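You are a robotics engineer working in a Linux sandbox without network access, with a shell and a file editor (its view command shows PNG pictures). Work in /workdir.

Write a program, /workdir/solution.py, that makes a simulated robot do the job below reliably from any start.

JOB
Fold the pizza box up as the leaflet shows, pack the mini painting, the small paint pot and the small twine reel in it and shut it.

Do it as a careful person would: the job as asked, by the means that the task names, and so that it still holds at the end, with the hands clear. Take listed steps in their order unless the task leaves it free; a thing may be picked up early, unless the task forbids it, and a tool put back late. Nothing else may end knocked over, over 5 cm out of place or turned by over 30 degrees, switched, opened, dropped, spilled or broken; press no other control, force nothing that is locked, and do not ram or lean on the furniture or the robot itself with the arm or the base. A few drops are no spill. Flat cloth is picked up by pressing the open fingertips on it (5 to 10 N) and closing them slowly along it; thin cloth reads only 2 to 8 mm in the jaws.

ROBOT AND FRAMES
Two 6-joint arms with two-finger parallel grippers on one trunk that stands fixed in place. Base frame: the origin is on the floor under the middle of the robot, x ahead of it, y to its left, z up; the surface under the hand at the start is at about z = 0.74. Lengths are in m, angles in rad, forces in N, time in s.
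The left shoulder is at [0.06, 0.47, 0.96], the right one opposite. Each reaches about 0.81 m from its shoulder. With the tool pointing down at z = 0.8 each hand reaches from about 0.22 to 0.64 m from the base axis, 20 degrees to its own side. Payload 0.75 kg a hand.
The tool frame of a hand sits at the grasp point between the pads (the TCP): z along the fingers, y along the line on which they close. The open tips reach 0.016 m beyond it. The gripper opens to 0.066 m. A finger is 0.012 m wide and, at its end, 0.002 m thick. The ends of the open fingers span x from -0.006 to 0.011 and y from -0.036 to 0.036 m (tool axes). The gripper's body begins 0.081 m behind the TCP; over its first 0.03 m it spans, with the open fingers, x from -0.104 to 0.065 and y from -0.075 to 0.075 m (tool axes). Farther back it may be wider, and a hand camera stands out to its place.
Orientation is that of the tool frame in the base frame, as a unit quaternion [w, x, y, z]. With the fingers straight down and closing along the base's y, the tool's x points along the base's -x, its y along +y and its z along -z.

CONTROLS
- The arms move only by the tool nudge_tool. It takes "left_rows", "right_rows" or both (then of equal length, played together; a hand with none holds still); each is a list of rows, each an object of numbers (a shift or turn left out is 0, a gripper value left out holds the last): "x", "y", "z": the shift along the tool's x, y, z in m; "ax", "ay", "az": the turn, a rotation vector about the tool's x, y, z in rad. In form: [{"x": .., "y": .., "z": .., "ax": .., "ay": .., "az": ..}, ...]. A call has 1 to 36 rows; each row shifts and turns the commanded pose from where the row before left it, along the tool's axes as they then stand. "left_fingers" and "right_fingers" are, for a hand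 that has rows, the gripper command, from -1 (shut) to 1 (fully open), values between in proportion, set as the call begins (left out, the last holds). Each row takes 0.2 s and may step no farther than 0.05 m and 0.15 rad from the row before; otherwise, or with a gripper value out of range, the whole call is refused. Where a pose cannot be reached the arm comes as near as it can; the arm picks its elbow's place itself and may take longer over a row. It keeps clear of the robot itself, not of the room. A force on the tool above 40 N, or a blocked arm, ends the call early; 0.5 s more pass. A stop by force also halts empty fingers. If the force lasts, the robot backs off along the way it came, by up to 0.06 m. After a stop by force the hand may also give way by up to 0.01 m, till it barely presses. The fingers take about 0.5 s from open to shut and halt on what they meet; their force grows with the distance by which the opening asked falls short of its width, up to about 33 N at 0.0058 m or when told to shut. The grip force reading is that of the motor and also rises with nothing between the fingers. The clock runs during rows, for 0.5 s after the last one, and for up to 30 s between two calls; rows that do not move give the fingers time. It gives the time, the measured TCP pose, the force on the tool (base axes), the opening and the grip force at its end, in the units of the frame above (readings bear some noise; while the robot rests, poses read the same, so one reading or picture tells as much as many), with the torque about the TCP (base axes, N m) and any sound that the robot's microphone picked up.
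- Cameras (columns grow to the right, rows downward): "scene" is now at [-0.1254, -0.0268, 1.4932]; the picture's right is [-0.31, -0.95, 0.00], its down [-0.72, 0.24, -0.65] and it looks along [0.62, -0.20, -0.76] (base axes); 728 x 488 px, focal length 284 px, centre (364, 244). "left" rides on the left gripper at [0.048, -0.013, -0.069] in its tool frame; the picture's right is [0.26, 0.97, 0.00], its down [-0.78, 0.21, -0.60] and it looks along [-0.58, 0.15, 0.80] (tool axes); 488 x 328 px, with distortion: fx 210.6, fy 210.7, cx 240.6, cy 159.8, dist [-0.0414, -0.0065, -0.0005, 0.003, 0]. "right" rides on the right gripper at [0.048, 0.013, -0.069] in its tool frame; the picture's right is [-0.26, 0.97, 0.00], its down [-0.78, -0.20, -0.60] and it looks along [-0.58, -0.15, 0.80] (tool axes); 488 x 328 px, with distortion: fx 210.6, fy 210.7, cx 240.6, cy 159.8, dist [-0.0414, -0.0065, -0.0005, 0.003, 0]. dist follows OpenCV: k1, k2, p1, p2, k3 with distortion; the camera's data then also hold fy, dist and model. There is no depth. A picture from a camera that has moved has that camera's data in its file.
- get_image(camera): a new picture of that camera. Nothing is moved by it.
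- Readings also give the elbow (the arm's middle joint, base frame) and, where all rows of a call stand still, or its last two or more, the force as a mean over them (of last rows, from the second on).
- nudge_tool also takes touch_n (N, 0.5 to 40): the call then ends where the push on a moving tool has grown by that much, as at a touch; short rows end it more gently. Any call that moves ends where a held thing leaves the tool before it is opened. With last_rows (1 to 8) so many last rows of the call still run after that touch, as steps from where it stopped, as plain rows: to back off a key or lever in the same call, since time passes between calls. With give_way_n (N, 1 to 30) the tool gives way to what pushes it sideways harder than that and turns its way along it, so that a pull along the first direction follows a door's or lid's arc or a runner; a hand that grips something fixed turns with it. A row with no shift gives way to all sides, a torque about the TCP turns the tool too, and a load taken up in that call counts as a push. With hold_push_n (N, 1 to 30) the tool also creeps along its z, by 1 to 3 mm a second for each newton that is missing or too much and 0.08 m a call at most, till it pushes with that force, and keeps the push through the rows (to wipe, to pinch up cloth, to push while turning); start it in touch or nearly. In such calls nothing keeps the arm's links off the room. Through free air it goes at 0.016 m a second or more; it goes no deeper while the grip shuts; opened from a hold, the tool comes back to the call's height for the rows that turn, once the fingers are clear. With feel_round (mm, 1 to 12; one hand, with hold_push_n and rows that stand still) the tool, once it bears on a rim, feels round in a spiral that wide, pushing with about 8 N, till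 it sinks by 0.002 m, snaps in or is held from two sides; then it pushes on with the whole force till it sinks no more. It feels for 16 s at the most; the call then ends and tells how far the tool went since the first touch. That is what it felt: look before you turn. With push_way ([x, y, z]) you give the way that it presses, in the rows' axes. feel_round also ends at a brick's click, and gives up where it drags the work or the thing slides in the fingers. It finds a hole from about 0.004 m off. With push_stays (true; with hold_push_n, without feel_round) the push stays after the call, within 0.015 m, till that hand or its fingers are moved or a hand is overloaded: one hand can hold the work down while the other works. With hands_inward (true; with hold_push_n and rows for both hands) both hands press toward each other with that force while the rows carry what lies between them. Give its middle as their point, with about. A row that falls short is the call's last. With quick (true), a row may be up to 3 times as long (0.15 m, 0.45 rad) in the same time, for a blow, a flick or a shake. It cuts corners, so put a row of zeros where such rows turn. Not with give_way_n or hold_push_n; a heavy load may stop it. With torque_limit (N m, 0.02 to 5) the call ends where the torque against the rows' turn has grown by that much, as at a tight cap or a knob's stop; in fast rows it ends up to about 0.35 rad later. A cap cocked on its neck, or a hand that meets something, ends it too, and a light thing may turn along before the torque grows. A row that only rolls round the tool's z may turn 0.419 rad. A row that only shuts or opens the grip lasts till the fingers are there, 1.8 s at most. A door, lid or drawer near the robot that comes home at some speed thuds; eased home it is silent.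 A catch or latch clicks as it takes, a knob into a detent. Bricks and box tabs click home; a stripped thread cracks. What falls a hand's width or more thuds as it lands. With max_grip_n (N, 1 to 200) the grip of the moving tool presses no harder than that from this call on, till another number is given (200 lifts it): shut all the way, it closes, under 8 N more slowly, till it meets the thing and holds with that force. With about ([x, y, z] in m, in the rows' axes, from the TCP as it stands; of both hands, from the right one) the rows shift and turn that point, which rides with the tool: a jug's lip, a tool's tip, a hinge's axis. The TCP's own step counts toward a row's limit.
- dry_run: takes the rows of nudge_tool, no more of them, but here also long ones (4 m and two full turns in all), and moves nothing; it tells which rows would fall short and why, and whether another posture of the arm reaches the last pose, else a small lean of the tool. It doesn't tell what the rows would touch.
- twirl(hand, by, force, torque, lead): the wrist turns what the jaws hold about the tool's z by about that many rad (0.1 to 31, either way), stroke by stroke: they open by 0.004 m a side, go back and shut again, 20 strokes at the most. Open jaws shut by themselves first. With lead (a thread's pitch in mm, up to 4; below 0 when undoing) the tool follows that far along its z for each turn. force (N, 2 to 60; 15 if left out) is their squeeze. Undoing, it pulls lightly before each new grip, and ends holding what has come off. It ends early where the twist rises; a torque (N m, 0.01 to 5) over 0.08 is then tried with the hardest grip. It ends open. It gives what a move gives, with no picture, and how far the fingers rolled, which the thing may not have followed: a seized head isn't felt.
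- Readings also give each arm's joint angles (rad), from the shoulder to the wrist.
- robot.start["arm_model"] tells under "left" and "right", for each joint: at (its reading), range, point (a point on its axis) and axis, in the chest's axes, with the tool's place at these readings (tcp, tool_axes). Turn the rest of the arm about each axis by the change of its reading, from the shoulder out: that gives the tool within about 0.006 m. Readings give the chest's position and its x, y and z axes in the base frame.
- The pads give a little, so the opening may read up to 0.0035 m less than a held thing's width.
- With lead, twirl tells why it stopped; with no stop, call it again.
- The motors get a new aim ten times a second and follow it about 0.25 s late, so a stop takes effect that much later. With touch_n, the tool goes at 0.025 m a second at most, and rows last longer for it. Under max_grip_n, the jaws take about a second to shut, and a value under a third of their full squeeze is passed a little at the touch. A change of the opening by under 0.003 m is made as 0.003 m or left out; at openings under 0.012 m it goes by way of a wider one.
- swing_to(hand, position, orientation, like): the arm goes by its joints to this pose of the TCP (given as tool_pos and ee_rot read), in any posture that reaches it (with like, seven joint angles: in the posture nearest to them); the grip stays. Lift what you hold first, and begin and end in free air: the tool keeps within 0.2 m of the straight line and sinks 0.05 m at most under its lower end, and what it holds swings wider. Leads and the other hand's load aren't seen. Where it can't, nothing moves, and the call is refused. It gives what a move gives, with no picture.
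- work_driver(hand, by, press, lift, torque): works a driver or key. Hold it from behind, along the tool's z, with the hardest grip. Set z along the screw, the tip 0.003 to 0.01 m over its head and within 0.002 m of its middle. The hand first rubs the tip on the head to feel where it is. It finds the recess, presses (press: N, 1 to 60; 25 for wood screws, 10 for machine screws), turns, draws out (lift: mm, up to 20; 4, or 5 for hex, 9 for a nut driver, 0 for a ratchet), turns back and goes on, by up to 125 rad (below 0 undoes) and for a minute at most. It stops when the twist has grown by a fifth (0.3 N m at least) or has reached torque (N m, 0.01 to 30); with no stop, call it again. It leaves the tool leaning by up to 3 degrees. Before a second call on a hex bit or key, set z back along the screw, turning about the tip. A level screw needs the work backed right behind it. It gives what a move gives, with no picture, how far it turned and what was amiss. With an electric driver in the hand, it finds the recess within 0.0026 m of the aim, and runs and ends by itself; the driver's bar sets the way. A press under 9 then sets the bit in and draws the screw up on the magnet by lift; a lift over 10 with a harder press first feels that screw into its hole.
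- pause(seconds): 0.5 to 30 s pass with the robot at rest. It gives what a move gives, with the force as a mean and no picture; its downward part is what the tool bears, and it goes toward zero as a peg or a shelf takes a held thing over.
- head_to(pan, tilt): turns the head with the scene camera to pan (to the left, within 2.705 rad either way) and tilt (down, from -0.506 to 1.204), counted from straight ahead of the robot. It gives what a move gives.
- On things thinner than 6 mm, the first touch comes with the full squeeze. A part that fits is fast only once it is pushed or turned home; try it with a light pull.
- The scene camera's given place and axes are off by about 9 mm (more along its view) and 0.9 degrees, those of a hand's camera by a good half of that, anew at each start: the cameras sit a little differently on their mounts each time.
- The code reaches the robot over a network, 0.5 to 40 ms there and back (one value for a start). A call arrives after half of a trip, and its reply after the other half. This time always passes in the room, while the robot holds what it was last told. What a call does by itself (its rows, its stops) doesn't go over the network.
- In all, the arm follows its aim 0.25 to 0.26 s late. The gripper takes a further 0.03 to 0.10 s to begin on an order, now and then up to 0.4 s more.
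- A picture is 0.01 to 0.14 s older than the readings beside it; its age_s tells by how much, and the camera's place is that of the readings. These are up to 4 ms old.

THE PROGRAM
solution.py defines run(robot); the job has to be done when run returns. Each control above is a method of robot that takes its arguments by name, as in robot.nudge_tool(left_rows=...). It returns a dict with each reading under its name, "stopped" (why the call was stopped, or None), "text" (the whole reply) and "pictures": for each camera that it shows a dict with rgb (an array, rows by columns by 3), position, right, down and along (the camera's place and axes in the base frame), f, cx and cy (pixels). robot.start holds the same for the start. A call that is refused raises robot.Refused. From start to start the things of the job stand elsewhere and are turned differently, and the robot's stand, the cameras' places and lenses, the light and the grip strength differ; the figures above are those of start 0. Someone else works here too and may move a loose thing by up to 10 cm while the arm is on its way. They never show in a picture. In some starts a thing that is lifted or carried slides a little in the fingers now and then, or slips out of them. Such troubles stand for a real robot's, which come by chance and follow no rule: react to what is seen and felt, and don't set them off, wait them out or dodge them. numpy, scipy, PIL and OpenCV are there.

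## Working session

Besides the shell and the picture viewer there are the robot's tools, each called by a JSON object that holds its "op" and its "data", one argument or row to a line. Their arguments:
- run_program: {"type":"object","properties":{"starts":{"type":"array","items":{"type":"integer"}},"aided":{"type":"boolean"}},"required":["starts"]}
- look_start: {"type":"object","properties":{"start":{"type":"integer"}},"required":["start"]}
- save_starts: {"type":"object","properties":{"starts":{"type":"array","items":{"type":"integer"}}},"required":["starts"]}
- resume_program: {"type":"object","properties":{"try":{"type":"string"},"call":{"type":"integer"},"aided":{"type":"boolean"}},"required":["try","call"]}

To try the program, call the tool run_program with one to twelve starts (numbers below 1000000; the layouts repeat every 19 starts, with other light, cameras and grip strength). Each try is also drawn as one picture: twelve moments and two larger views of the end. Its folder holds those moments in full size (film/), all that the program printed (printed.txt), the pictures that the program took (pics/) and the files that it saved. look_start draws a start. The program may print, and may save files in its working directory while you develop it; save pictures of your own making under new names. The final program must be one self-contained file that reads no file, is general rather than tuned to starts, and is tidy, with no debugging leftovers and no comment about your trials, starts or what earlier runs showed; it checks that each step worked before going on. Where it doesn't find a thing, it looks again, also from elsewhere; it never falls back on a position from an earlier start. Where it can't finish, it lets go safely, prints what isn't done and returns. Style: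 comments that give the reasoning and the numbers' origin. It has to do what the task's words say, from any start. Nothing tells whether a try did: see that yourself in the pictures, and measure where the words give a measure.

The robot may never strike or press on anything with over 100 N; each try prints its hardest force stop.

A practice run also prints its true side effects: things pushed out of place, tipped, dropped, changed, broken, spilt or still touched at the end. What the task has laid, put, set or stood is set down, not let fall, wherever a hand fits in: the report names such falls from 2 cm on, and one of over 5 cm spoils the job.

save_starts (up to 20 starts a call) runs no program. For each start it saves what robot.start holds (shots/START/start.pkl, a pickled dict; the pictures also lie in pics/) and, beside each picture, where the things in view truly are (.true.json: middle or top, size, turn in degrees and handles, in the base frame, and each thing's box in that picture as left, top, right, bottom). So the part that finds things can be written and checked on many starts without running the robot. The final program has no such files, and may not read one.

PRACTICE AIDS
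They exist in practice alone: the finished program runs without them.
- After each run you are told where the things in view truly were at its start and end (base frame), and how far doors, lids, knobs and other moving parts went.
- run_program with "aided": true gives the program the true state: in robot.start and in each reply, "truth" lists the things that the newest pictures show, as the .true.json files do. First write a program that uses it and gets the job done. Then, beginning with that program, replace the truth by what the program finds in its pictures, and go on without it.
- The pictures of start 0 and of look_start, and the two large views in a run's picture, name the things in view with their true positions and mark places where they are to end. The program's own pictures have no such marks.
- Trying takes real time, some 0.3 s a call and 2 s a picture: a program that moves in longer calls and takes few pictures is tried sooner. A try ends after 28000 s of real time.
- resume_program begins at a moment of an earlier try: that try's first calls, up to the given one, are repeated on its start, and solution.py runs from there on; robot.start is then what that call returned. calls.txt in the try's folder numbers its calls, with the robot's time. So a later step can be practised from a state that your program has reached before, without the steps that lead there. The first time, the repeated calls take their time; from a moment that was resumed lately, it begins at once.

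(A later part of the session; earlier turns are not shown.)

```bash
                for width, z, force in ((44, 8, 7), (36, 6, 5), (28, 6, 4), (20, 6, 3), (12, 6, 3), (0, 6, 3))]
        for _ in range(4):
            front, rolled = self.box["front"], self.box["top"] + self.box["inner"]
            if front > 80 and rolled > 160:
                return
            up = [pose(a, max(b, rolled), 42, lean, 56) for a, b, lean in
                  ((55, 22, 40), (72, 28, 35), (86, 35, 30), (86, 60, 22), (87, 80, 16)) if a > front]
            start = pose(front, rolled + 5, 42, 40, 56, off=15)
            self.prepare([[(self.right, [self.pin_floor()]), (arm, [start.at_height(start.at[2] + 30), start,
                                                                    over[0], over[-1], shut[0][1]])]])
            with contextlib.suppress(Stopped):
                self.hold_down(self.right, self.pin_floor(), 20)
                self.follow(arm, [start] + up, 0.056, 0.008)
                for width, each in [(each.width, each) for each in over if each.at[1] < up[-1].at[1] + 5] + shut:
                    self.push(arm, [each, each], width, max_grip_n=200)
                self.grip(arm, 0.03)
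            self.withdraw(arm, max(0.03, arm.width))
            self.withdraw(self.right)
            self.look_at_front()
        raise Stuck("the inner wall does not stay rolled over")

    def click_front(self):
        """The tabs go home when the double wall is squeezed and the pads are then pushed down along it."""
        arm = self.left
        for attempt, grip in enumerate((17, 24, 24, 30, 17, 24, 24, 30)):
            if self.heard.count("click") >= 2:
                return
            astride = Pose(((-10, 25)[attempt // 4], 93, 24), leaning(-5, 0, V), width=0.025)
            if attempt % 4 == 0:
                self.prepare([[(self.right, [self.pin_floor()]), (arm, [astride, astride.at_height(5)])]])
            with contextlib.suppress(Stopped):
                self.hold_down(self.right, self.pin_floor(), 20)
                self.follow(arm, [astride], astride.width)
                self.grip(arm, 0.0, max_grip_n=grip)
                self.grip(arm, 0.0)
                for force, rows in ((16, 3), (30, 3), (12, 2)):
                    self.push(arm, [astride.but(astride.at - 12 * UP, -UP * force)] * rows, most=36)
                self.grip(arm, astride.width)
            self.withdraw(arm, astride.width)
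            self.withdraw(self.right)
        self.look_at_front()
        if self.heard.count("click") < 2:
            self.undone.append("the inner wall's tabs were not heard to click")

    def look_at_lid(self, arm):
        self.look(arm, [{"back": back, "lid": lid} for back in range(0, 93, 6) for lid in range(0, 93, 6)
                        if lid <= back + 6])

    def raise_back(self):
        """Step 7, while the left hand pins the bottom: the right lifts the lid by its flap, then forks it over."""
        arm = self.right
        pin = Pose((0, 10, 3), leaning(0, 35, V), width=0.0)

        def by_flap(back, out=20):
            flap = 180 - back - self.box["flap"]
            return Pose(on_lid(back, 0, 183 + min(4, 0.15 * back)) + out * toward(flap),
                        pitched(flap + min(12, 0.3 * back)), width=0.04)

        def fork(back, lid, out, off, axis):
            return Pose(on_lid(back, lid, out, off), pitched(axis), finger(-1, OPEN))

        over = [fork(*step) for step in ((35, 3, 165, 2, 145), (55, 7, 162, 2, 135), (70, 10, 160, 2, 120),
                                         (85, 15, 160, 2, 100), (90, 33, 160, 2, 82))]
        back_again = [fork(*step) for step in ((85, 15, 160, 2, 100), (60, 12, 160, 2, 122), (38, 10, 165, 5, 138),
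                                               (38, 10, 225, 5, 138))]
        for _ in range(6):
            back, lid = self.box["back"], self.box["lid"]
            if back + lid > 35:
                return
            if back + lid < 9:
                self.prepare([[(self.left, [pin]), (arm, [by_flap(0, 70), by_flap(0), by_flap(58)])]])
                with contextlib.suppress(Stopped):
                    self.hold_down(self.left, pin, 15)
                    self.follow(arm, [by_flap(0, 70), by_flap(0)], 0.04)
                    self.grip(arm, 0.0, max_grip_n=20)
                    self.follow(arm, [by_flap(a) for a in np.r_[np.linspace(5, 58, 11), np.linspace(53, 18, 7)]], step=0.02)
                    self.grip(arm, 0.04, max_grip_n=200)
                    self.follow(arm, [by_flap(18, 75)], step=0.02)
            else:
                under = [fork(back, lid, *step) for step in
                         ((215, -90, 110), (225, -20, 125), (205, 15, 135), (168, 12, 140))]
                self.prepare([[(self.left, [pin]), (arm, under[:2] + over[::2])]])
                with contextlib.suppress(Stopped):
                    self.hold_down(self.left, pin, 15)
                    self.follow(arm, under, OPEN, 0.02)
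                    self.follow(arm, over + back_again)
            self.withdraw(arm, max(0.04, arm.width))
            self.withdraw(self.left)
            self.look_at_lid(None)
        raise Stuck("the back wall does not stay up")

    def shut_lid(self):
        """Step 8. The right hand lays the lid down with one finger while its other backs the back wall.

        The left first stops the box from sliding, then wipes the flap in behind the front wall.
        The lid has no catch: it holds because the flap springs against the inner wall."""
        right, left = self.right, self.left

        def lean(back, lid, out, off, axis, force=0):
            return Pose(on_lid(back, lid, out, off), pitched(axis), finger(1, 0.06), force * toward(90 - back - lid), 0.06)

        def wipe(v, z, tilt):
            return Pose((0, v, z), leaning(-3, tilt, -U), np.array([0.008, 0, 0.017]), width=0.04)

        def press(force, *steps):
            poses = [lean(90, lid, 52, 2, axis, force) for lid, axis in steps]
            self.push(right, poses + poses[-1:])

        stop = Pose((0, 115, 40), leaning(-5, 55, V), width=0.0)
        for _ in range(3):
            back, lid = self.box["back"], self.box["lid"]
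            behind = [lean(back, lid, *step) for step in ((235, 70, 150), (215, 45, 150), (130, 30, 155), (105, 15, 160))]
            over = [lean(*step) for step in ((55, 14, 90, 2, 162), (70, 20, 75, 2, 160), (85, 25, 62, 2, 150),
                                             (90, 35, 55, 2, 142), (90, 48, 52, 2, 136)) if step[0] + step[1] > back + lid]
            self.prepare([[(left, [stop, stop.but((0, 100, 32)), wipe(110, 56, 0), wipe(86, 56, 10)]),
                           (right, behind[::3] + over[::2] + [lean(90, 90, 52, 2, 107)])]])
            with contextlib.suppress(Stopped):
                self.follow(left, [stop.but((0, 112, 32)), stop.but((0, 100, 32))], 0.0, 0.008)
                self.follow(right, behind, 0.06, 0.02)
                self.follow(right, over)
                press(4, (55, 132), (61, 128), (67, 124))
                self.follow(left, [stop.but((0, 150, 50)), stop.but((0, 170, 90))], step=0.02)
                self.box = self.box.bent({"back": 90, "lid": 65})
                self.travel(left, left.reach(*wipe(150, 90, 10).tool(self.box.place)), 0.04)
                self.follow(left, [wipe(135, 60, 3)], step=0.02)
                self.follow(left, [wipe(110, 56, 0), wipe(100, 56, 2), wipe(92, 56, 6), wipe(86, 56, 10)], step=0.006)
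                press(5, (72, 120), (78, 116))
                self.follow(left, [wipe(87, 56, 15)], step=0.006)
                press(7, (84, 112))
                self.follow(left, [wipe(110, 60, 15), wipe(150, 100, 15)], step=0.02)
                press(11, (90, 107))
            self.withdraw(left)
            self.withdraw(right)
            self.box = self.box.bent({"flap": 88})
            for arm in (left, right):
                self.park(arm)
            self.look_at_lid(None)
            if self.box["back"] > 82 and self.box["lid"] > 84:
                return
        raise Stuck("the lid does not stay shut")
E
python3 - <<'E'
s=open('/workdir/src/a_base.py').read()
s=s.replace('import itertools\n','import contextlib\nimport itertools\n',1)
open('/workdir/src/a_base.py','w').write(s)
s=open('/workdir/src/d_room.py').read()
s=s.replace('''        z = points[..., 2]
        plate = np.where(z > TABLE + 0.012, np.maximum(points[..., 0] - PLATE_FRONT, z - PLATE_TOP), 1.0)
''','''        z = points[..., 2]
''').replace("np.minimum(plate, np.minimum(tray, leaflet))","np.minimum(self.from_plate(points), np.minimum(tray, leaflet))")
s=s.replace('''    def room_at(''','''    @staticmethod
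    def from_plate(points):
        z = points[..., 2]      # the flat card passes under it
        return np.where(z > TABLE + 0.012, np.maximum(points[..., 0] - PLATE_FRONT, z - PLATE_TOP), 1.0)

    def room_at(''')
open('/workdir/src/d_room.py','w').write(s)
s=open('/workdir/src/e_job.py').read()
s=s.replace(", width, max_grip_n=arm.most_grip)",", width)")
s=s.replace('''        self.looked = None      # the arm that looked last, and its posture then
''','''        self.looked = None      # the arm that looked last, and its posture then
        self.undone = []        # what could not be made sure of
''')
open('/workdir/src/e_job.py','w').write(s)
E
python3 mk.py; sed -i "s/,np.round(r.fits,2),end/,r.right_edge,end/" t9.py; python3 t9.py | grep tray
```

```text
   tray [ 1. -1.] -1.0 edge 0.214 -0.813 leaflet [ 1.476 -2.285] -0.0 box err [ 0.603 -1.78 ]
   tray [-3.  8.] 2.0 edge 0.208 -0.6509999999999998 leaflet [ 2.226 11.65 ] 0.5 box err [1.379 6.476]
   tray [ 1. -6.] -1.0 edge 0.214 -0.6629999999999998 leaflet [-1.339 -7.559] -0.6 box err [-0.95 -4.58]
   tray [-2. -3.] -1.0 edge 0.205 -0.7649999999999999 [ 0.579 -0.287 -0.004]
   tray [ 3. -3.] 1.0 edge 0.217 -0.7109999999999999 leaflet [ 2.896 -5.669] -0.4 box err [ 0.865 -2.725]
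   tray [ 0. -7.] -1.0 edge 0.211 -0.7679999999999999 leaflet [-3.064 -7.766] -0.6 box err [-2.818 -4.782]
   tray [0. 1.] 2.0 edge 0.214 -0.7589999999999999 [ 0.58  -0.207 -0.07 ]
   tray [-1.  2.] 1.0 edge 0.211 -0.7589999999999999 leaflet [2.592 0.181] 1.0 box err [0.914 1.917]
   tray [-5.  2.] -1.0 edge 0.214 -0.6569999999999998 leaflet [-3.44   2.437] 0.2 box err [-3.507  1.327]
   tray [2. 6.] 2.0 edge 0.217 -0.6569999999999998 leaflet [9.948 6.828] 0.6 box err [7.747 1.103]
```

```bash
cd /workdir && ls && wc -l src/* && cat mk.py && cat src/a_base.py
```

```text
__pycache__
bl.py
bl2.py
core.py
dev.py
harness.py
mk.py
mont.py
old
ops.py
pics
rig.py
runs
shots
solution.py
src
start0
t1.py
t10.py
t2.py
t3.py
t4.py
t5.py
t6.py
t7.py
t8.py
t9.py
tg.py
tk.py
tmp
tr.py
  230 src/a_base.py
  267 src/b_arm.py
  359 src/c_box.py
   86 src/d_room.py
  333 src/e_job.py
  401 src/f_fold.py
 1676 total
import glob
open('core.py','w').write(''.join(open(f).read() for f in sorted(glob.glob('src/*.py'))))
import contextlib
import itertools

import cv2
import numpy as np
from scipy.ndimage import map_coordinates
from scipy.spatial.transform import Rotation

MM = 0.001
TABLE = 0.74                    # height of the table top (given)
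CARD = 0.003                    # thickness of the card
HANDS = ("left", "right")
UP = np.array([0.0, 0.0, 1.0])


class Stuck(Exception):
    """A step could not be done; the message says which."""


class Stopped(Exception):
    """A move ended early on force."""


# ---------------------------------------------------------------- geometry

def unit(v):
    v = np.asarray(v, float)
    return v / (np.linalg.norm(v, axis=-1, keepdims=True) + 1e-12)


def rot(v):
    """Rotation matrix of a rotation vector."""
    return cv2.Rodrigues(np.array(v, float))[0]


def rotvec(R):
    return Rotation.from_matrix(R).as_rotvec()


def turn_in_plane(a, i, j):
    """Rotation matrices, one for each angle in a, that turn axis i toward axis j."""
    R = np.zeros(np.shape(a) + (3, 3))
    R[..., 3 - i - j, 3 - i - j] = 1
    R[..., i, i] = R[..., j, j] = np.cos(a)
    R[..., j, i] = np.sin(a)
    R[..., i, j] = -np.sin(a)
    return R


def rot_z(a):
    return turn_in_plane(a, 0, 1)


def rot_y(a):
    return turn_in_plane(a, 2, 0)


def wrap(a):
    return (a + np.pi) % (2 * np.pi) - np.pi


def sind(a):
    return np.sin(np.radians(a))


def cosd(a):
    return np.cos(np.radians(a))


def tool_axes(along, closing):
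    """Orientation of a tool whose fingers point `along` and close on `closing`."""
    z = unit(along)
    y = unit(closing - z * np.dot(closing, z))
    return np.column_stack([np.cross(y, z), y, z])


DOWN = tool_axes(-UP, np.array([0.0, 1.0, 0.0]))


# ---------------------------------------------------------------- cameras

class Camera:
    """Pinhole camera with lens distortion; R's columns are right, down and along."""

    def __init__(self, R, t, lens):
        self.R, self.t, self.lens = R, t, lens

    @staticmethod
    def of(picture):
        axes = np.array([picture["right"], picture["down"], picture["along"]], float).T
        u, _, vt = np.linalg.svd(axes)
        lens = (picture["f"], picture.get("fy", picture["f"]), picture["cx"], picture["cy"],
                *picture.get("dist", np.zeros(5)))
        return Camera(u @ vt, np.array(picture["position"], float), lens)

    def moved(self, x):
        """The camera shifted by x[:3] and turned by the rotation vector x[3:]."""
        return Camera(rot(x[3:]) @ self.R, self.t + x[:3], self.lens)

    def carried(self, p, R):
        """The camera, given in a frame, as seen from outside that frame (p, R)."""
        return Camera(R @ self.R, p + R @ self.t, self.lens)

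    def depth(self, points):
        return (points - self.t) @ self.R[:, 2]

    def project(self, points):
        fx, fy, cx, cy, k1, k2, p1, p2, k3 = self.lens
        q = (np.asarray(points, float) - self.t) @ self.R
        z = np.maximum(q[..., 2], 1e-3)
        x, y = q[..., 0] / z, q[..., 1] / z
        r2 = np.minimum(x * x + y * y, 3.0)     # beyond this the lens polynomial folds back
        g = 1 + r2 * (k1 + r2 * (k2 + r2 * k3))
        return np.stack([fx * (x * g + 2 * p1 * x * y + p2 * (r2 + 2 * x * x)) + cx,
                         fy * (y * g + 2 * p2 * x * y + p1 * (r2 + 2 * y * y)) + cy], -1)

    def rays(self, pixels):
        fx, fy, cx, cy = self.lens[:4]
        K = np.array([[fx, 0, cx], [0, fy, cy], [0, 0, 1.0]])
        pixels = np.asarray(pixels, float).reshape(-1, 1, 2)
        xy = cv2.undistortPoints(pixels, K, np.array(self.lens[4:], float))[:, 0]
        return np.column_stack([xy, np.ones(len(xy))]) @ self.R.T

    def on_level(self, pixels, z):
        """Where the pixels' rays meet the level plane at height z."""
        d = self.rays(pixels)
        return self.t + d * ((z - self.t[2]) / np.minimum(d[:, 2], -1e-3))[:, None]


def level_view(image, camera, xs, ys, z):
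    """The picture resampled on the grid xs (rows) by ys (columns) at height z; NaN off the picture."""
    X, Y = np.meshgrid(xs, ys, indexing="ij")
    at = camera.project(np.stack([X, Y, np.full_like(X, z)], -1)).astype(np.float32)
    return cv2.remap(image.astype(np.float32), at[..., 0], at[..., 1], cv2.INTER_LINEAR,
                     borderMode=cv2.BORDER_CONSTANT, borderValue=(np.nan,) * 3)


def profiles(image, at, tangent, normal, steps):
    """Image values across edges: one row an edge point, averaged over 3 px along the edge."""
    xy = at[:, None] + normal[:, None] * steps[None, :, None]
    return sum(map_coordinates(image, [xy[..., 1] + k * tangent[:, 1:], xy[..., 0] + k * tangent[:, :1]],
                               order=1, mode="nearest") for k in (-1, 0, 1)) / 3


def peaks(score, steps):
    """Place (to a fraction of a step) and height of each row's highest true peak."""
    inner = score[:, 1:-1]
    is_peak = (inner >= score[:, :-2]) & (inner >= score[:, 2:]) & (score[:, :-2] > 0) & (score[:, 2:] > 0)
    heights = np.where(is_peak, inner, 0)
    i = heights.argmax(1) + 1
    rows = np.arange(len(i))
    a, b, c = score[rows, i - 1], score[rows, i], score[rows, i + 1]
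    fraction = np.clip(0.5 * (a - c) / np.minimum(a - 2 * b + c, -1e-9), -1, 1)
    return steps[i] + fraction * (steps[1] - steps[0]), heights[rows, i - 1]


def robust_fit(residuals, start, scale, steps):
    """Gauss-Newton steps with Cauchy weights. residuals(x) gives (measurements, priors)."""
    x = np.array(start, float)
    for _ in range(steps):
        r, prior = residuals(x)
        weights = np.r_[1 / np.sqrt(1 + (r / scale) ** 2), np.ones(len(prior))]
        now = np.r_[r, prior]
        J = np.column_stack([np.concatenate(residuals(x + d)) - now for d in np.eye(len(x)) * 1e-5]) / 1e-5
        step = np.linalg.lstsq(J * weights[:, None], -now * weights, rcond=None)[0]
        x += step
        if np.abs(step).max() < 2e-5:
            break
    return x


class Shot:
    """A picture, with its colours scaled so that the bare table reads (1, 1, 1)."""

    def __init__(self, name, picture, joints=None, width=None):
        self.name, self.joints, self.width = name, joints, width
        self.given = Camera.of(picture)
        raw = np.asarray(picture["rgb"], np.float32)
        self.rgb = raw / self.table_colour(raw)
        smooth = cv2.GaussianBlur(self.rgb, (0, 0), 0.65)
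        self.light = smooth.mean(-1)    # table 1, card 0.8 and less in shade, robot under 0.4
        self.tint = tint_of(smooth)     # card 0.15 to 0.25, table and robot 0, tray -0.08

    def table_colour(self, raw):
        # Of the bright pixels that look onto the work area, the table's are the least brown
        # ones but for the bluish tray, which is darker.
        rows, cols = np.mgrid[2:raw.shape[0]:6, 2:raw.shape[1]:6].reshape(2, -1)
        spots = self.given.on_level(np.column_stack([cols, rows]), TABLE)
        seen = raw[rows, cols]
        near = (spots[:, 0] > 0.15) & (spots[:, 0] < 0.75) & (np.abs(spots[:, 1] + 0.1) < 0.6)
        seen = seen[near] if near.sum() > 100 else seen
        seen = seen[seen.mean(1) > 0.7 * np.percentile(seen.mean(1), 90)]
        brown = np.log((seen[:, 0] + 1) / (seen[:, 2] + 1))
        return np.median(seen[brown < np.percentile(brown, 10) + 0.12], 0) + 1

    def shows(self, pixels, margin=4):
        rows, cols = self.light.shape
        return ((pixels > margin) & (pixels < np.array([cols, rows]) - 1 - margin)).all(-1)


def tint_of(rgb):
    """How much redder than blue a colour is, whatever the light on it."""
    return (rgb[..., 0] - rgb[..., 2]) / (rgb[..., 0] + rgb[..., 2] + 0.1)


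def best_match(votes, xs, ys, shapes):
    """Slides each of shapes {turn: square array} over a top view. Best (x, y, turn) and its score."""
    best = (None, -np.inf)
    for turn, shape in shapes.items():
        score = cv2.filter2D(votes.astype(np.float32), -1, shape.astype(np.float32),
                             borderType=cv2.BORDER_CONSTANT) / shape[shape > 0].sum()
        i, j = np.unravel_index(score.argmax(), score.shape)
        if score[i, j] > best[1]:
            best = (np.array([xs[i], ys[j], turn]), float(score[i, j]))
    return best


def drawn(polygons, cell, half):
    """The polygons (m, about the middle) filled in on a square top view of 2 half + 1 cells."""
    shape = np.zeros((2 * half + 1,) * 2, np.uint8)
    for corners in polygons:
        corners = np.round((corners[:, 1::-1] / cell + half) * 16).astype(np.int32)
        cv2.fillPoly(shape, [corners], 1, shift=4)
    return shape


def ringed(shape, cells):
    """1 on the shape and -1 on a ring round it."""
    disc = cv2.getStructuringElement(cv2.MORPH_ELLIPSE, (2 * cells + 1,) * 2)
    return 2.0 * shape - cv2.dilate(shape, disc)
```

```bash
cd /workdir && cat src/b_arm.py
```

```text
# ---------------------------------------------------------------- the arms

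# Link lengths and joint ranges, read off robot.start["arm_model"] with all joints turned to 0.
UPPER_ARM = np.array([0.0595, 0.0, 0.3])
FOREARM = 0.3
WRIST_TO_TCP = 0.1997
JOINT_LOW = np.array([-3.054, -1.815, 0.035, -3.054, -1.832, -3.054])
JOINT_HIGH = np.array([3.054, 1.221, 3.106, 3.054, 2.199, 3.054])
STIFFNESS = np.array([50.0, 290.0, 240.0, 78.0, 45.0, 15.0])   # N m/rad, from pressing on the table
OPEN = 0.066                    # widest opening (given)
TIP = np.array([0.0027, 0.0, 0.017])    # middle of the fingertips in the tool frame

# The three straight edges of a finger's outline in its hand's picture (tool frame, y counted
# from the finger's pad), triangulated from pictures at several openings: the outer edge, the tip
# and the inner edge.
FINGER_EDGES = np.array([[[14.88, 17.51, -20.0], [7.54, 2.41, 15.86]],
                         [[7.54, 0.10, 15.86], [-2.18, 0.10, 15.89]],
                         [[-2.18, 0.10, 15.89], [-14.98, 3.60, -20.0]]]) * MM


def finger_outline(width):
    """Points on both fingers' outlines, their edges' directions and the fingers' sides."""
    points, directions, sides = [], [], []
    for side in (1, -1):
        mirror = np.array([1, side, 1])
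        for (a, b), n in zip(FINGER_EDGES, (10, 6, 10)):
            for s in np.linspace(0.15, 0.85, n):
                points.append((a + (b - a) * s) * mirror + [0, side * width / 2, 0])
                directions.append(unit(b - a) * mirror)
                sides.append(side)
    return np.array(points), np.array(directions), np.array(sides)


class Arm:
    """Kinematics of one arm, with the errors of its readings once they have been measured.

    Joints are counted waist, shoulder, elbow, forearm roll, wrist pitch, tool roll, all
    right-handed (the left arm's readings count its rolls the other way round)."""

    def __init__(self, name, start):
        self.name = name
        self.sign = 1 if name == "right" else -1
        self.shoulder = np.array([0.06, -0.47 * self.sign, 0.96])
        self.offsets = np.zeros(6)      # true joint angles less their readings, where it works now
        self.usual_offsets = np.zeros(6)    # the same on average
        self.mount = np.zeros(6)        # the camera's true place on the hand less the given one
        self.read(start)
        p, R = self.forward(self.joints)
        seen = Camera.of(start["pictures"][name])
        self.given_camera = Camera(R.T @ seen.R, R.T @ (seen.t - p), seen.lens)
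        self.aim = self.joints.copy()   # the joint angles last commanded
        self.goal = self.joints.copy()  # the true joint angles last asked for
        self.heading = np.zeros(6)      # the way each joint last turned
        self.lost = False               # after a stop the command is known only roughly

    def read(self, reply):
        j = reply[self.name + "_joint angles"]
        s = self.sign
        self.joints = np.array([s * j[0], j[1], j[3], s * j[4], j[5], s * j[6]])
        # The position is read five times finer than the joints' rounding gives it: use that.
        missing = np.array(reply[self.name + "_tool_pos"]) - self.forward(self.joints)[0]
        self.joints[:3] += np.linalg.lstsq(self.jacobian(self.joints)[:, :3], missing, rcond=0.05)[0]
        self.width = reply[self.name + "_width"]
        self.squeeze = reply[self.name + "_grip_force"]
        self.force = np.linalg.norm(reply[self.name + "_contact_force"])

    def links(self, q):
        """The turns of upper arm, forearm and hand, and the elbow and wrist; q may be an array of postures."""
        upper = rot_z(q[..., 0]) @ rot_y(q[..., 1])
        fore = upper @ rot_y(q[..., 2]) @ rot_z(q[..., 3])
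        elbow = self.shoulder + upper @ UPPER_ARM
        return upper, fore, fore @ rot_y(q[..., 4]) @ rot_z(q[..., 5]), elbow, elbow + fore[..., 2] * FOREARM

    def forward(self, q):
        _, _, hand, _, wrist = self.links(q)
        return wrist + hand[..., 2] * WRIST_TO_TCP, hand

    def frames(self, q):
        """The tool's pose, and the joints' axes with a point on each."""
        upper, fore, hand, elbow, wrist = self.links(q)
        axes = np.array([UP, upper[:, 1], upper[:, 1], fore[:, 2], fore[:, 1], hand[:, 2]])
        pivots = np.array([self.shoulder, self.shoulder, elbow, wrist, wrist, wrist])
        return wrist + hand[:, 2] * WRIST_TO_TCP, hand, axes, pivots

    def hull(self, q, width):
        """Points on the hand's outside in one or more postures."""
        p, R = self.forward(q)
        return p[..., None, :] + hand_hull(width) @ np.swapaxes(R, -1, -2)

    def jacobian(self, q, point=np.zeros(3)):
        p, R, axes, pivots = self.frames(q)
        return np.cross(axes, p + R @ point - pivots).T

    def inverse(self, p, R):
        """True joint angles (elbow up, wrist bent down) for a tool pose, or for arrays of them.

        Out of reach the elbow comes out bent backward, the more the farther: see ease."""
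        w = p - R[..., 2] * WRIST_TO_TCP - self.shoulder
        a, b = np.linalg.norm(UPPER_ARM), FOREARM
        cosine = ((w * w).sum(-1) - a * a - b * b) / (2 * a * b)
        bend = np.arccos(np.clip(cosine, -1, 1)) - np.maximum(cosine - 1, 0)
        crank = np.arctan2(UPPER_ARM[0], UPPER_ARM[2])
        waist = np.arctan2(w[..., 1], w[..., 0])
        shoulder = (np.arctan2(np.hypot(w[..., 0], w[..., 1]), w[..., 2])
                    - np.arctan2(b * np.sin(bend), a + b * np.cos(bend)) - crank)
        elbow = bend + crank
        M = np.swapaxes(rot_z(waist) @ rot_y(shoulder + elbow), -1, -2) @ R
        return np.stack([waist, shoulder, elbow, np.arctan2(M[..., 1, 2], M[..., 0, 2]),
                         np.arccos(np.clip(M[..., 2, 2], -1, 1)),
                         np.arctan2(M[..., 2, 1], -M[..., 2, 0])], -1)

    def ease(self, q):
        """How far (rad) postures are from the joints' stops, a straight elbow and a straight wrist."""
        q = q - self.offsets
        return np.minimum(np.minimum(q - JOINT_LOW, JOINT_HIGH - q).min(-1),
                          np.minimum(q[..., 2] - 0.45, q[..., 4] - 0.2))

    def reach(self, p, R):
        """The posture for a pose that the arm is really to take."""
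        q = self.inverse(p, R)
        if self.ease(q) < -0.2:
            raise Stuck("the %s arm does not reach" % self.name)
        return q

    def pose(self):
        """Where the tool truly is."""
        return self.forward(self.joints + self.offsets)

    def camera(self, q):
        return self.given_camera.moved(self.mount).carried(*self.forward(q))

    def correct(self, offsets):
        self.goal = self.goal + offsets - self.offsets
        self.offsets = offsets

    def lag(self, q, heading):
        """By how much the command has to lead the joints, as measured over a few hundred moves.

        Friction holds each joint back by a fixed angle; shoulder and elbow also sag and rub
        more the more weight they carry."""
        p, _, _, pivots = self.frames(q)
        out = np.hypot(*(np.array([pivots[2], pivots[3], p]) - self.shoulder)[:, :2].T)
        load = out @ [6.9, 7.8, 3.4]    # N m at the shoulder, from the links' weights
        sag = np.array([0, -0.0028 * load, -0.0053, 0, -0.001, 0])
        rub = np.array([0.0024, 0.0055 + 0.0012 * load, 0.0072, 0.0033, 0.0037, 0.003])
        return sag + rub * heading

    def pressing(self, p, R, point, force, before, most=32):
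        """The posture that puts the tool's `point` at p, and the strain that pushes with force.

        The force reading includes the joints' friction, up to 25 N of it, and a call ends at
        40 N. So a hand that bears on something gets only half of its lead for friction, on the
        way from the posture `before`, and the push is cut to what keeps the reading at `most` N."""
        q = self.reach(p - R @ point, R)
        J = self.jacobian(q, point)
        lead = (self.lag(q, self.new_heading(q - before)) - self.lag(q, 0)) / 2
        read = np.linalg.solve(np.vstack([J, self.frames(q)[2].T]).T, STIFFNESS * lead)[:3]
        shares = np.linspace(1, 0.3, 36)
        fits = np.linalg.norm(shares[:, None] * force + read, axis=1) <= most
        force = force * (shares[fits.argmax()] if fits.any() else shares[-1])
        return q, J.T @ force / STIFFNESS - lead

    def new_heading(self, turn):
        return np.where(np.abs(turn) > 0.0008, np.sign(turn), self.heading)


def finger(side, width):
    """The inner edge of one fingertip, in the tool frame."""
    return TIP + [0, side * width / 2, 0]


def hand_hull(width):
    """Points on the hand's outside (tool frame), from its given size and from side pictures."""
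    points = []
    for z, x0, x1, thick in ((16, -2, 8, 2.4), (-2, -9, 11, 10), (-20, -15, 15, 17.5), (-45, -20, 34, 24),
                             (-75, -20, 34, 24)):
        points += [(x, s * (width / MM / 2 + t), z) for x in (x0, x1) for s in (1, -1) for t in (0, thick)]
    points += itertools.product((-22, 22), (-75, -35, 35, 75), (-81, -111))     # rail
    points += itertools.product((-104, -65), (-25, 25), (-81, -135))            # housing at its back
    points += itertools.product((40, 65), (-25, 25), (-58, -85))                # camera
    points += itertools.product((-32, 32), (-32, 32), (-150, -190, -230))       # wrist
    return np.array(points) * MM


def between(start, end, step=0.02, turn=0.1):
    """Poses along a straight move, at most `step` m and `turn` rad apart, without the first."""
    (p0, R0), (p1, R1) = start, end
    way = rotvec(R1 @ R0.T)
    n = int(max(1, np.ceil(np.linalg.norm(p1 - p0) / step), np.ceil(np.linalg.norm(way) / turn)))
    return [(p0 + (p1 - p0) * i / n, rot(way * i / n) @ R0) for i in range(1, n + 1)]


class Hands:
    """Moves the true tools, by turning wished poses into rows for nudge_tool."""

    def __init__(self, robot):
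        self.robot = robot
        self.arms = {name: Arm(name, robot.start) for name in HANDS}
        self.heard = ""

    def note(self, reply):
        for arm in self.arms.values():
            arm.read(reply)
        self.heard += reply["text"]
        return reply

    def shot(self, name):
        picture = self.robot.get_image(camera=name)["pictures"][name]
        arm = self.arms.get(name)
        return Shot(name, picture, arm.joints.copy(), arm.width) if arm else Shot(name, picture)

    def swing(self, arm, p, R):
        """The one move to an absolute pose: afterwards the commanded pose is known exactly."""
        x, y, z, w = Rotation.from_matrix(R).as_quat()
        q = arm.inverse(p, R)
        like = [arm.sign * q[0], q[1], 0.0, q[2], arm.sign * q[3], q[4], arm.sign * q[5]]
        self.note(self.robot.swing_to(hand=arm.name, position=p.tolist(), orientation=[w, x, y, z],
                                      like=[float(a) for a in like]))
        arm.aim, arm.goal, arm.lost = q, arm.joints + arm.offsets, False

    def rows(self, arm, postures):
        """Rows that take the true joints through the postures, each a q or a (q, strain)."""
        p0, R0 = arm.forward(arm.aim)
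        rows = []
        for q in postures:
            q, strain = q if isinstance(q, tuple) else (q, np.zeros(6))
            arm.heading = arm.new_heading(q - arm.goal)
            arm.goal = q
            arm.aim = q + strain - arm.offsets + arm.lag(q, arm.heading)
            for p, R in between((p0, R0), arm.forward(arm.aim), 0.048, 0.145):
                values = np.r_[R0.T @ (p - p0), rotvec(R0.T @ R)]
                rows.append(dict(zip(("x", "y", "z", "ax", "ay", "az"), values.tolist())))
                p0, R0 = p, R
        return rows

    def play(self, arm, postures, width=None, **options):
        """Takes an arm through true postures; width is an opening set at the start.

        Raises Stopped at a stop on force, and returns False where a held thing left the jaws."""
        rows = self.rows(arm, postures)
        if width is not None:
            options[arm.name + "_fingers"] = float(np.clip(2 * width / OPEN - 1, -1, 1))
        for first in range(0, len(rows), 36):
            reply = self.note(self.robot.nudge_tool(**{arm.name + "_rows": rows[first:first + 36]}, **options))
            # What a row falls short by is dropped from the command, and a stop resets both hands'.
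            arm.lost |= "out of reach" in reply["text"]
            if reply["stopped"]:
                for each in self.arms.values():
                    each.aim, each.goal = each.joints.copy(), each.joints + each.offsets
                    each.heading, each.lost = np.zeros(6), True
                if "left the tool" in reply["stopped"]:
                    return False
                raise Stopped(reply["stopped"])
        return True

    def move(self, arm, poses, width=None, step=0.012, turn=0.1, **options):
        """Straight moves through poses (p, R), `step` m and `turn` rad a row."""
        path = [arm.forward(arm.goal)]
        for pose in poses:
            path += between(path[-1], pose, step, turn)
        return self.play(arm, [arm.reach(*pose) for pose in path[1:]], width, **options)

    def grip(self, arm, width, **options):
        """Sets the opening and gives the fingers the second that they may need."""
        return self.play(arm, [arm.goal] * 3, width, **options)
```

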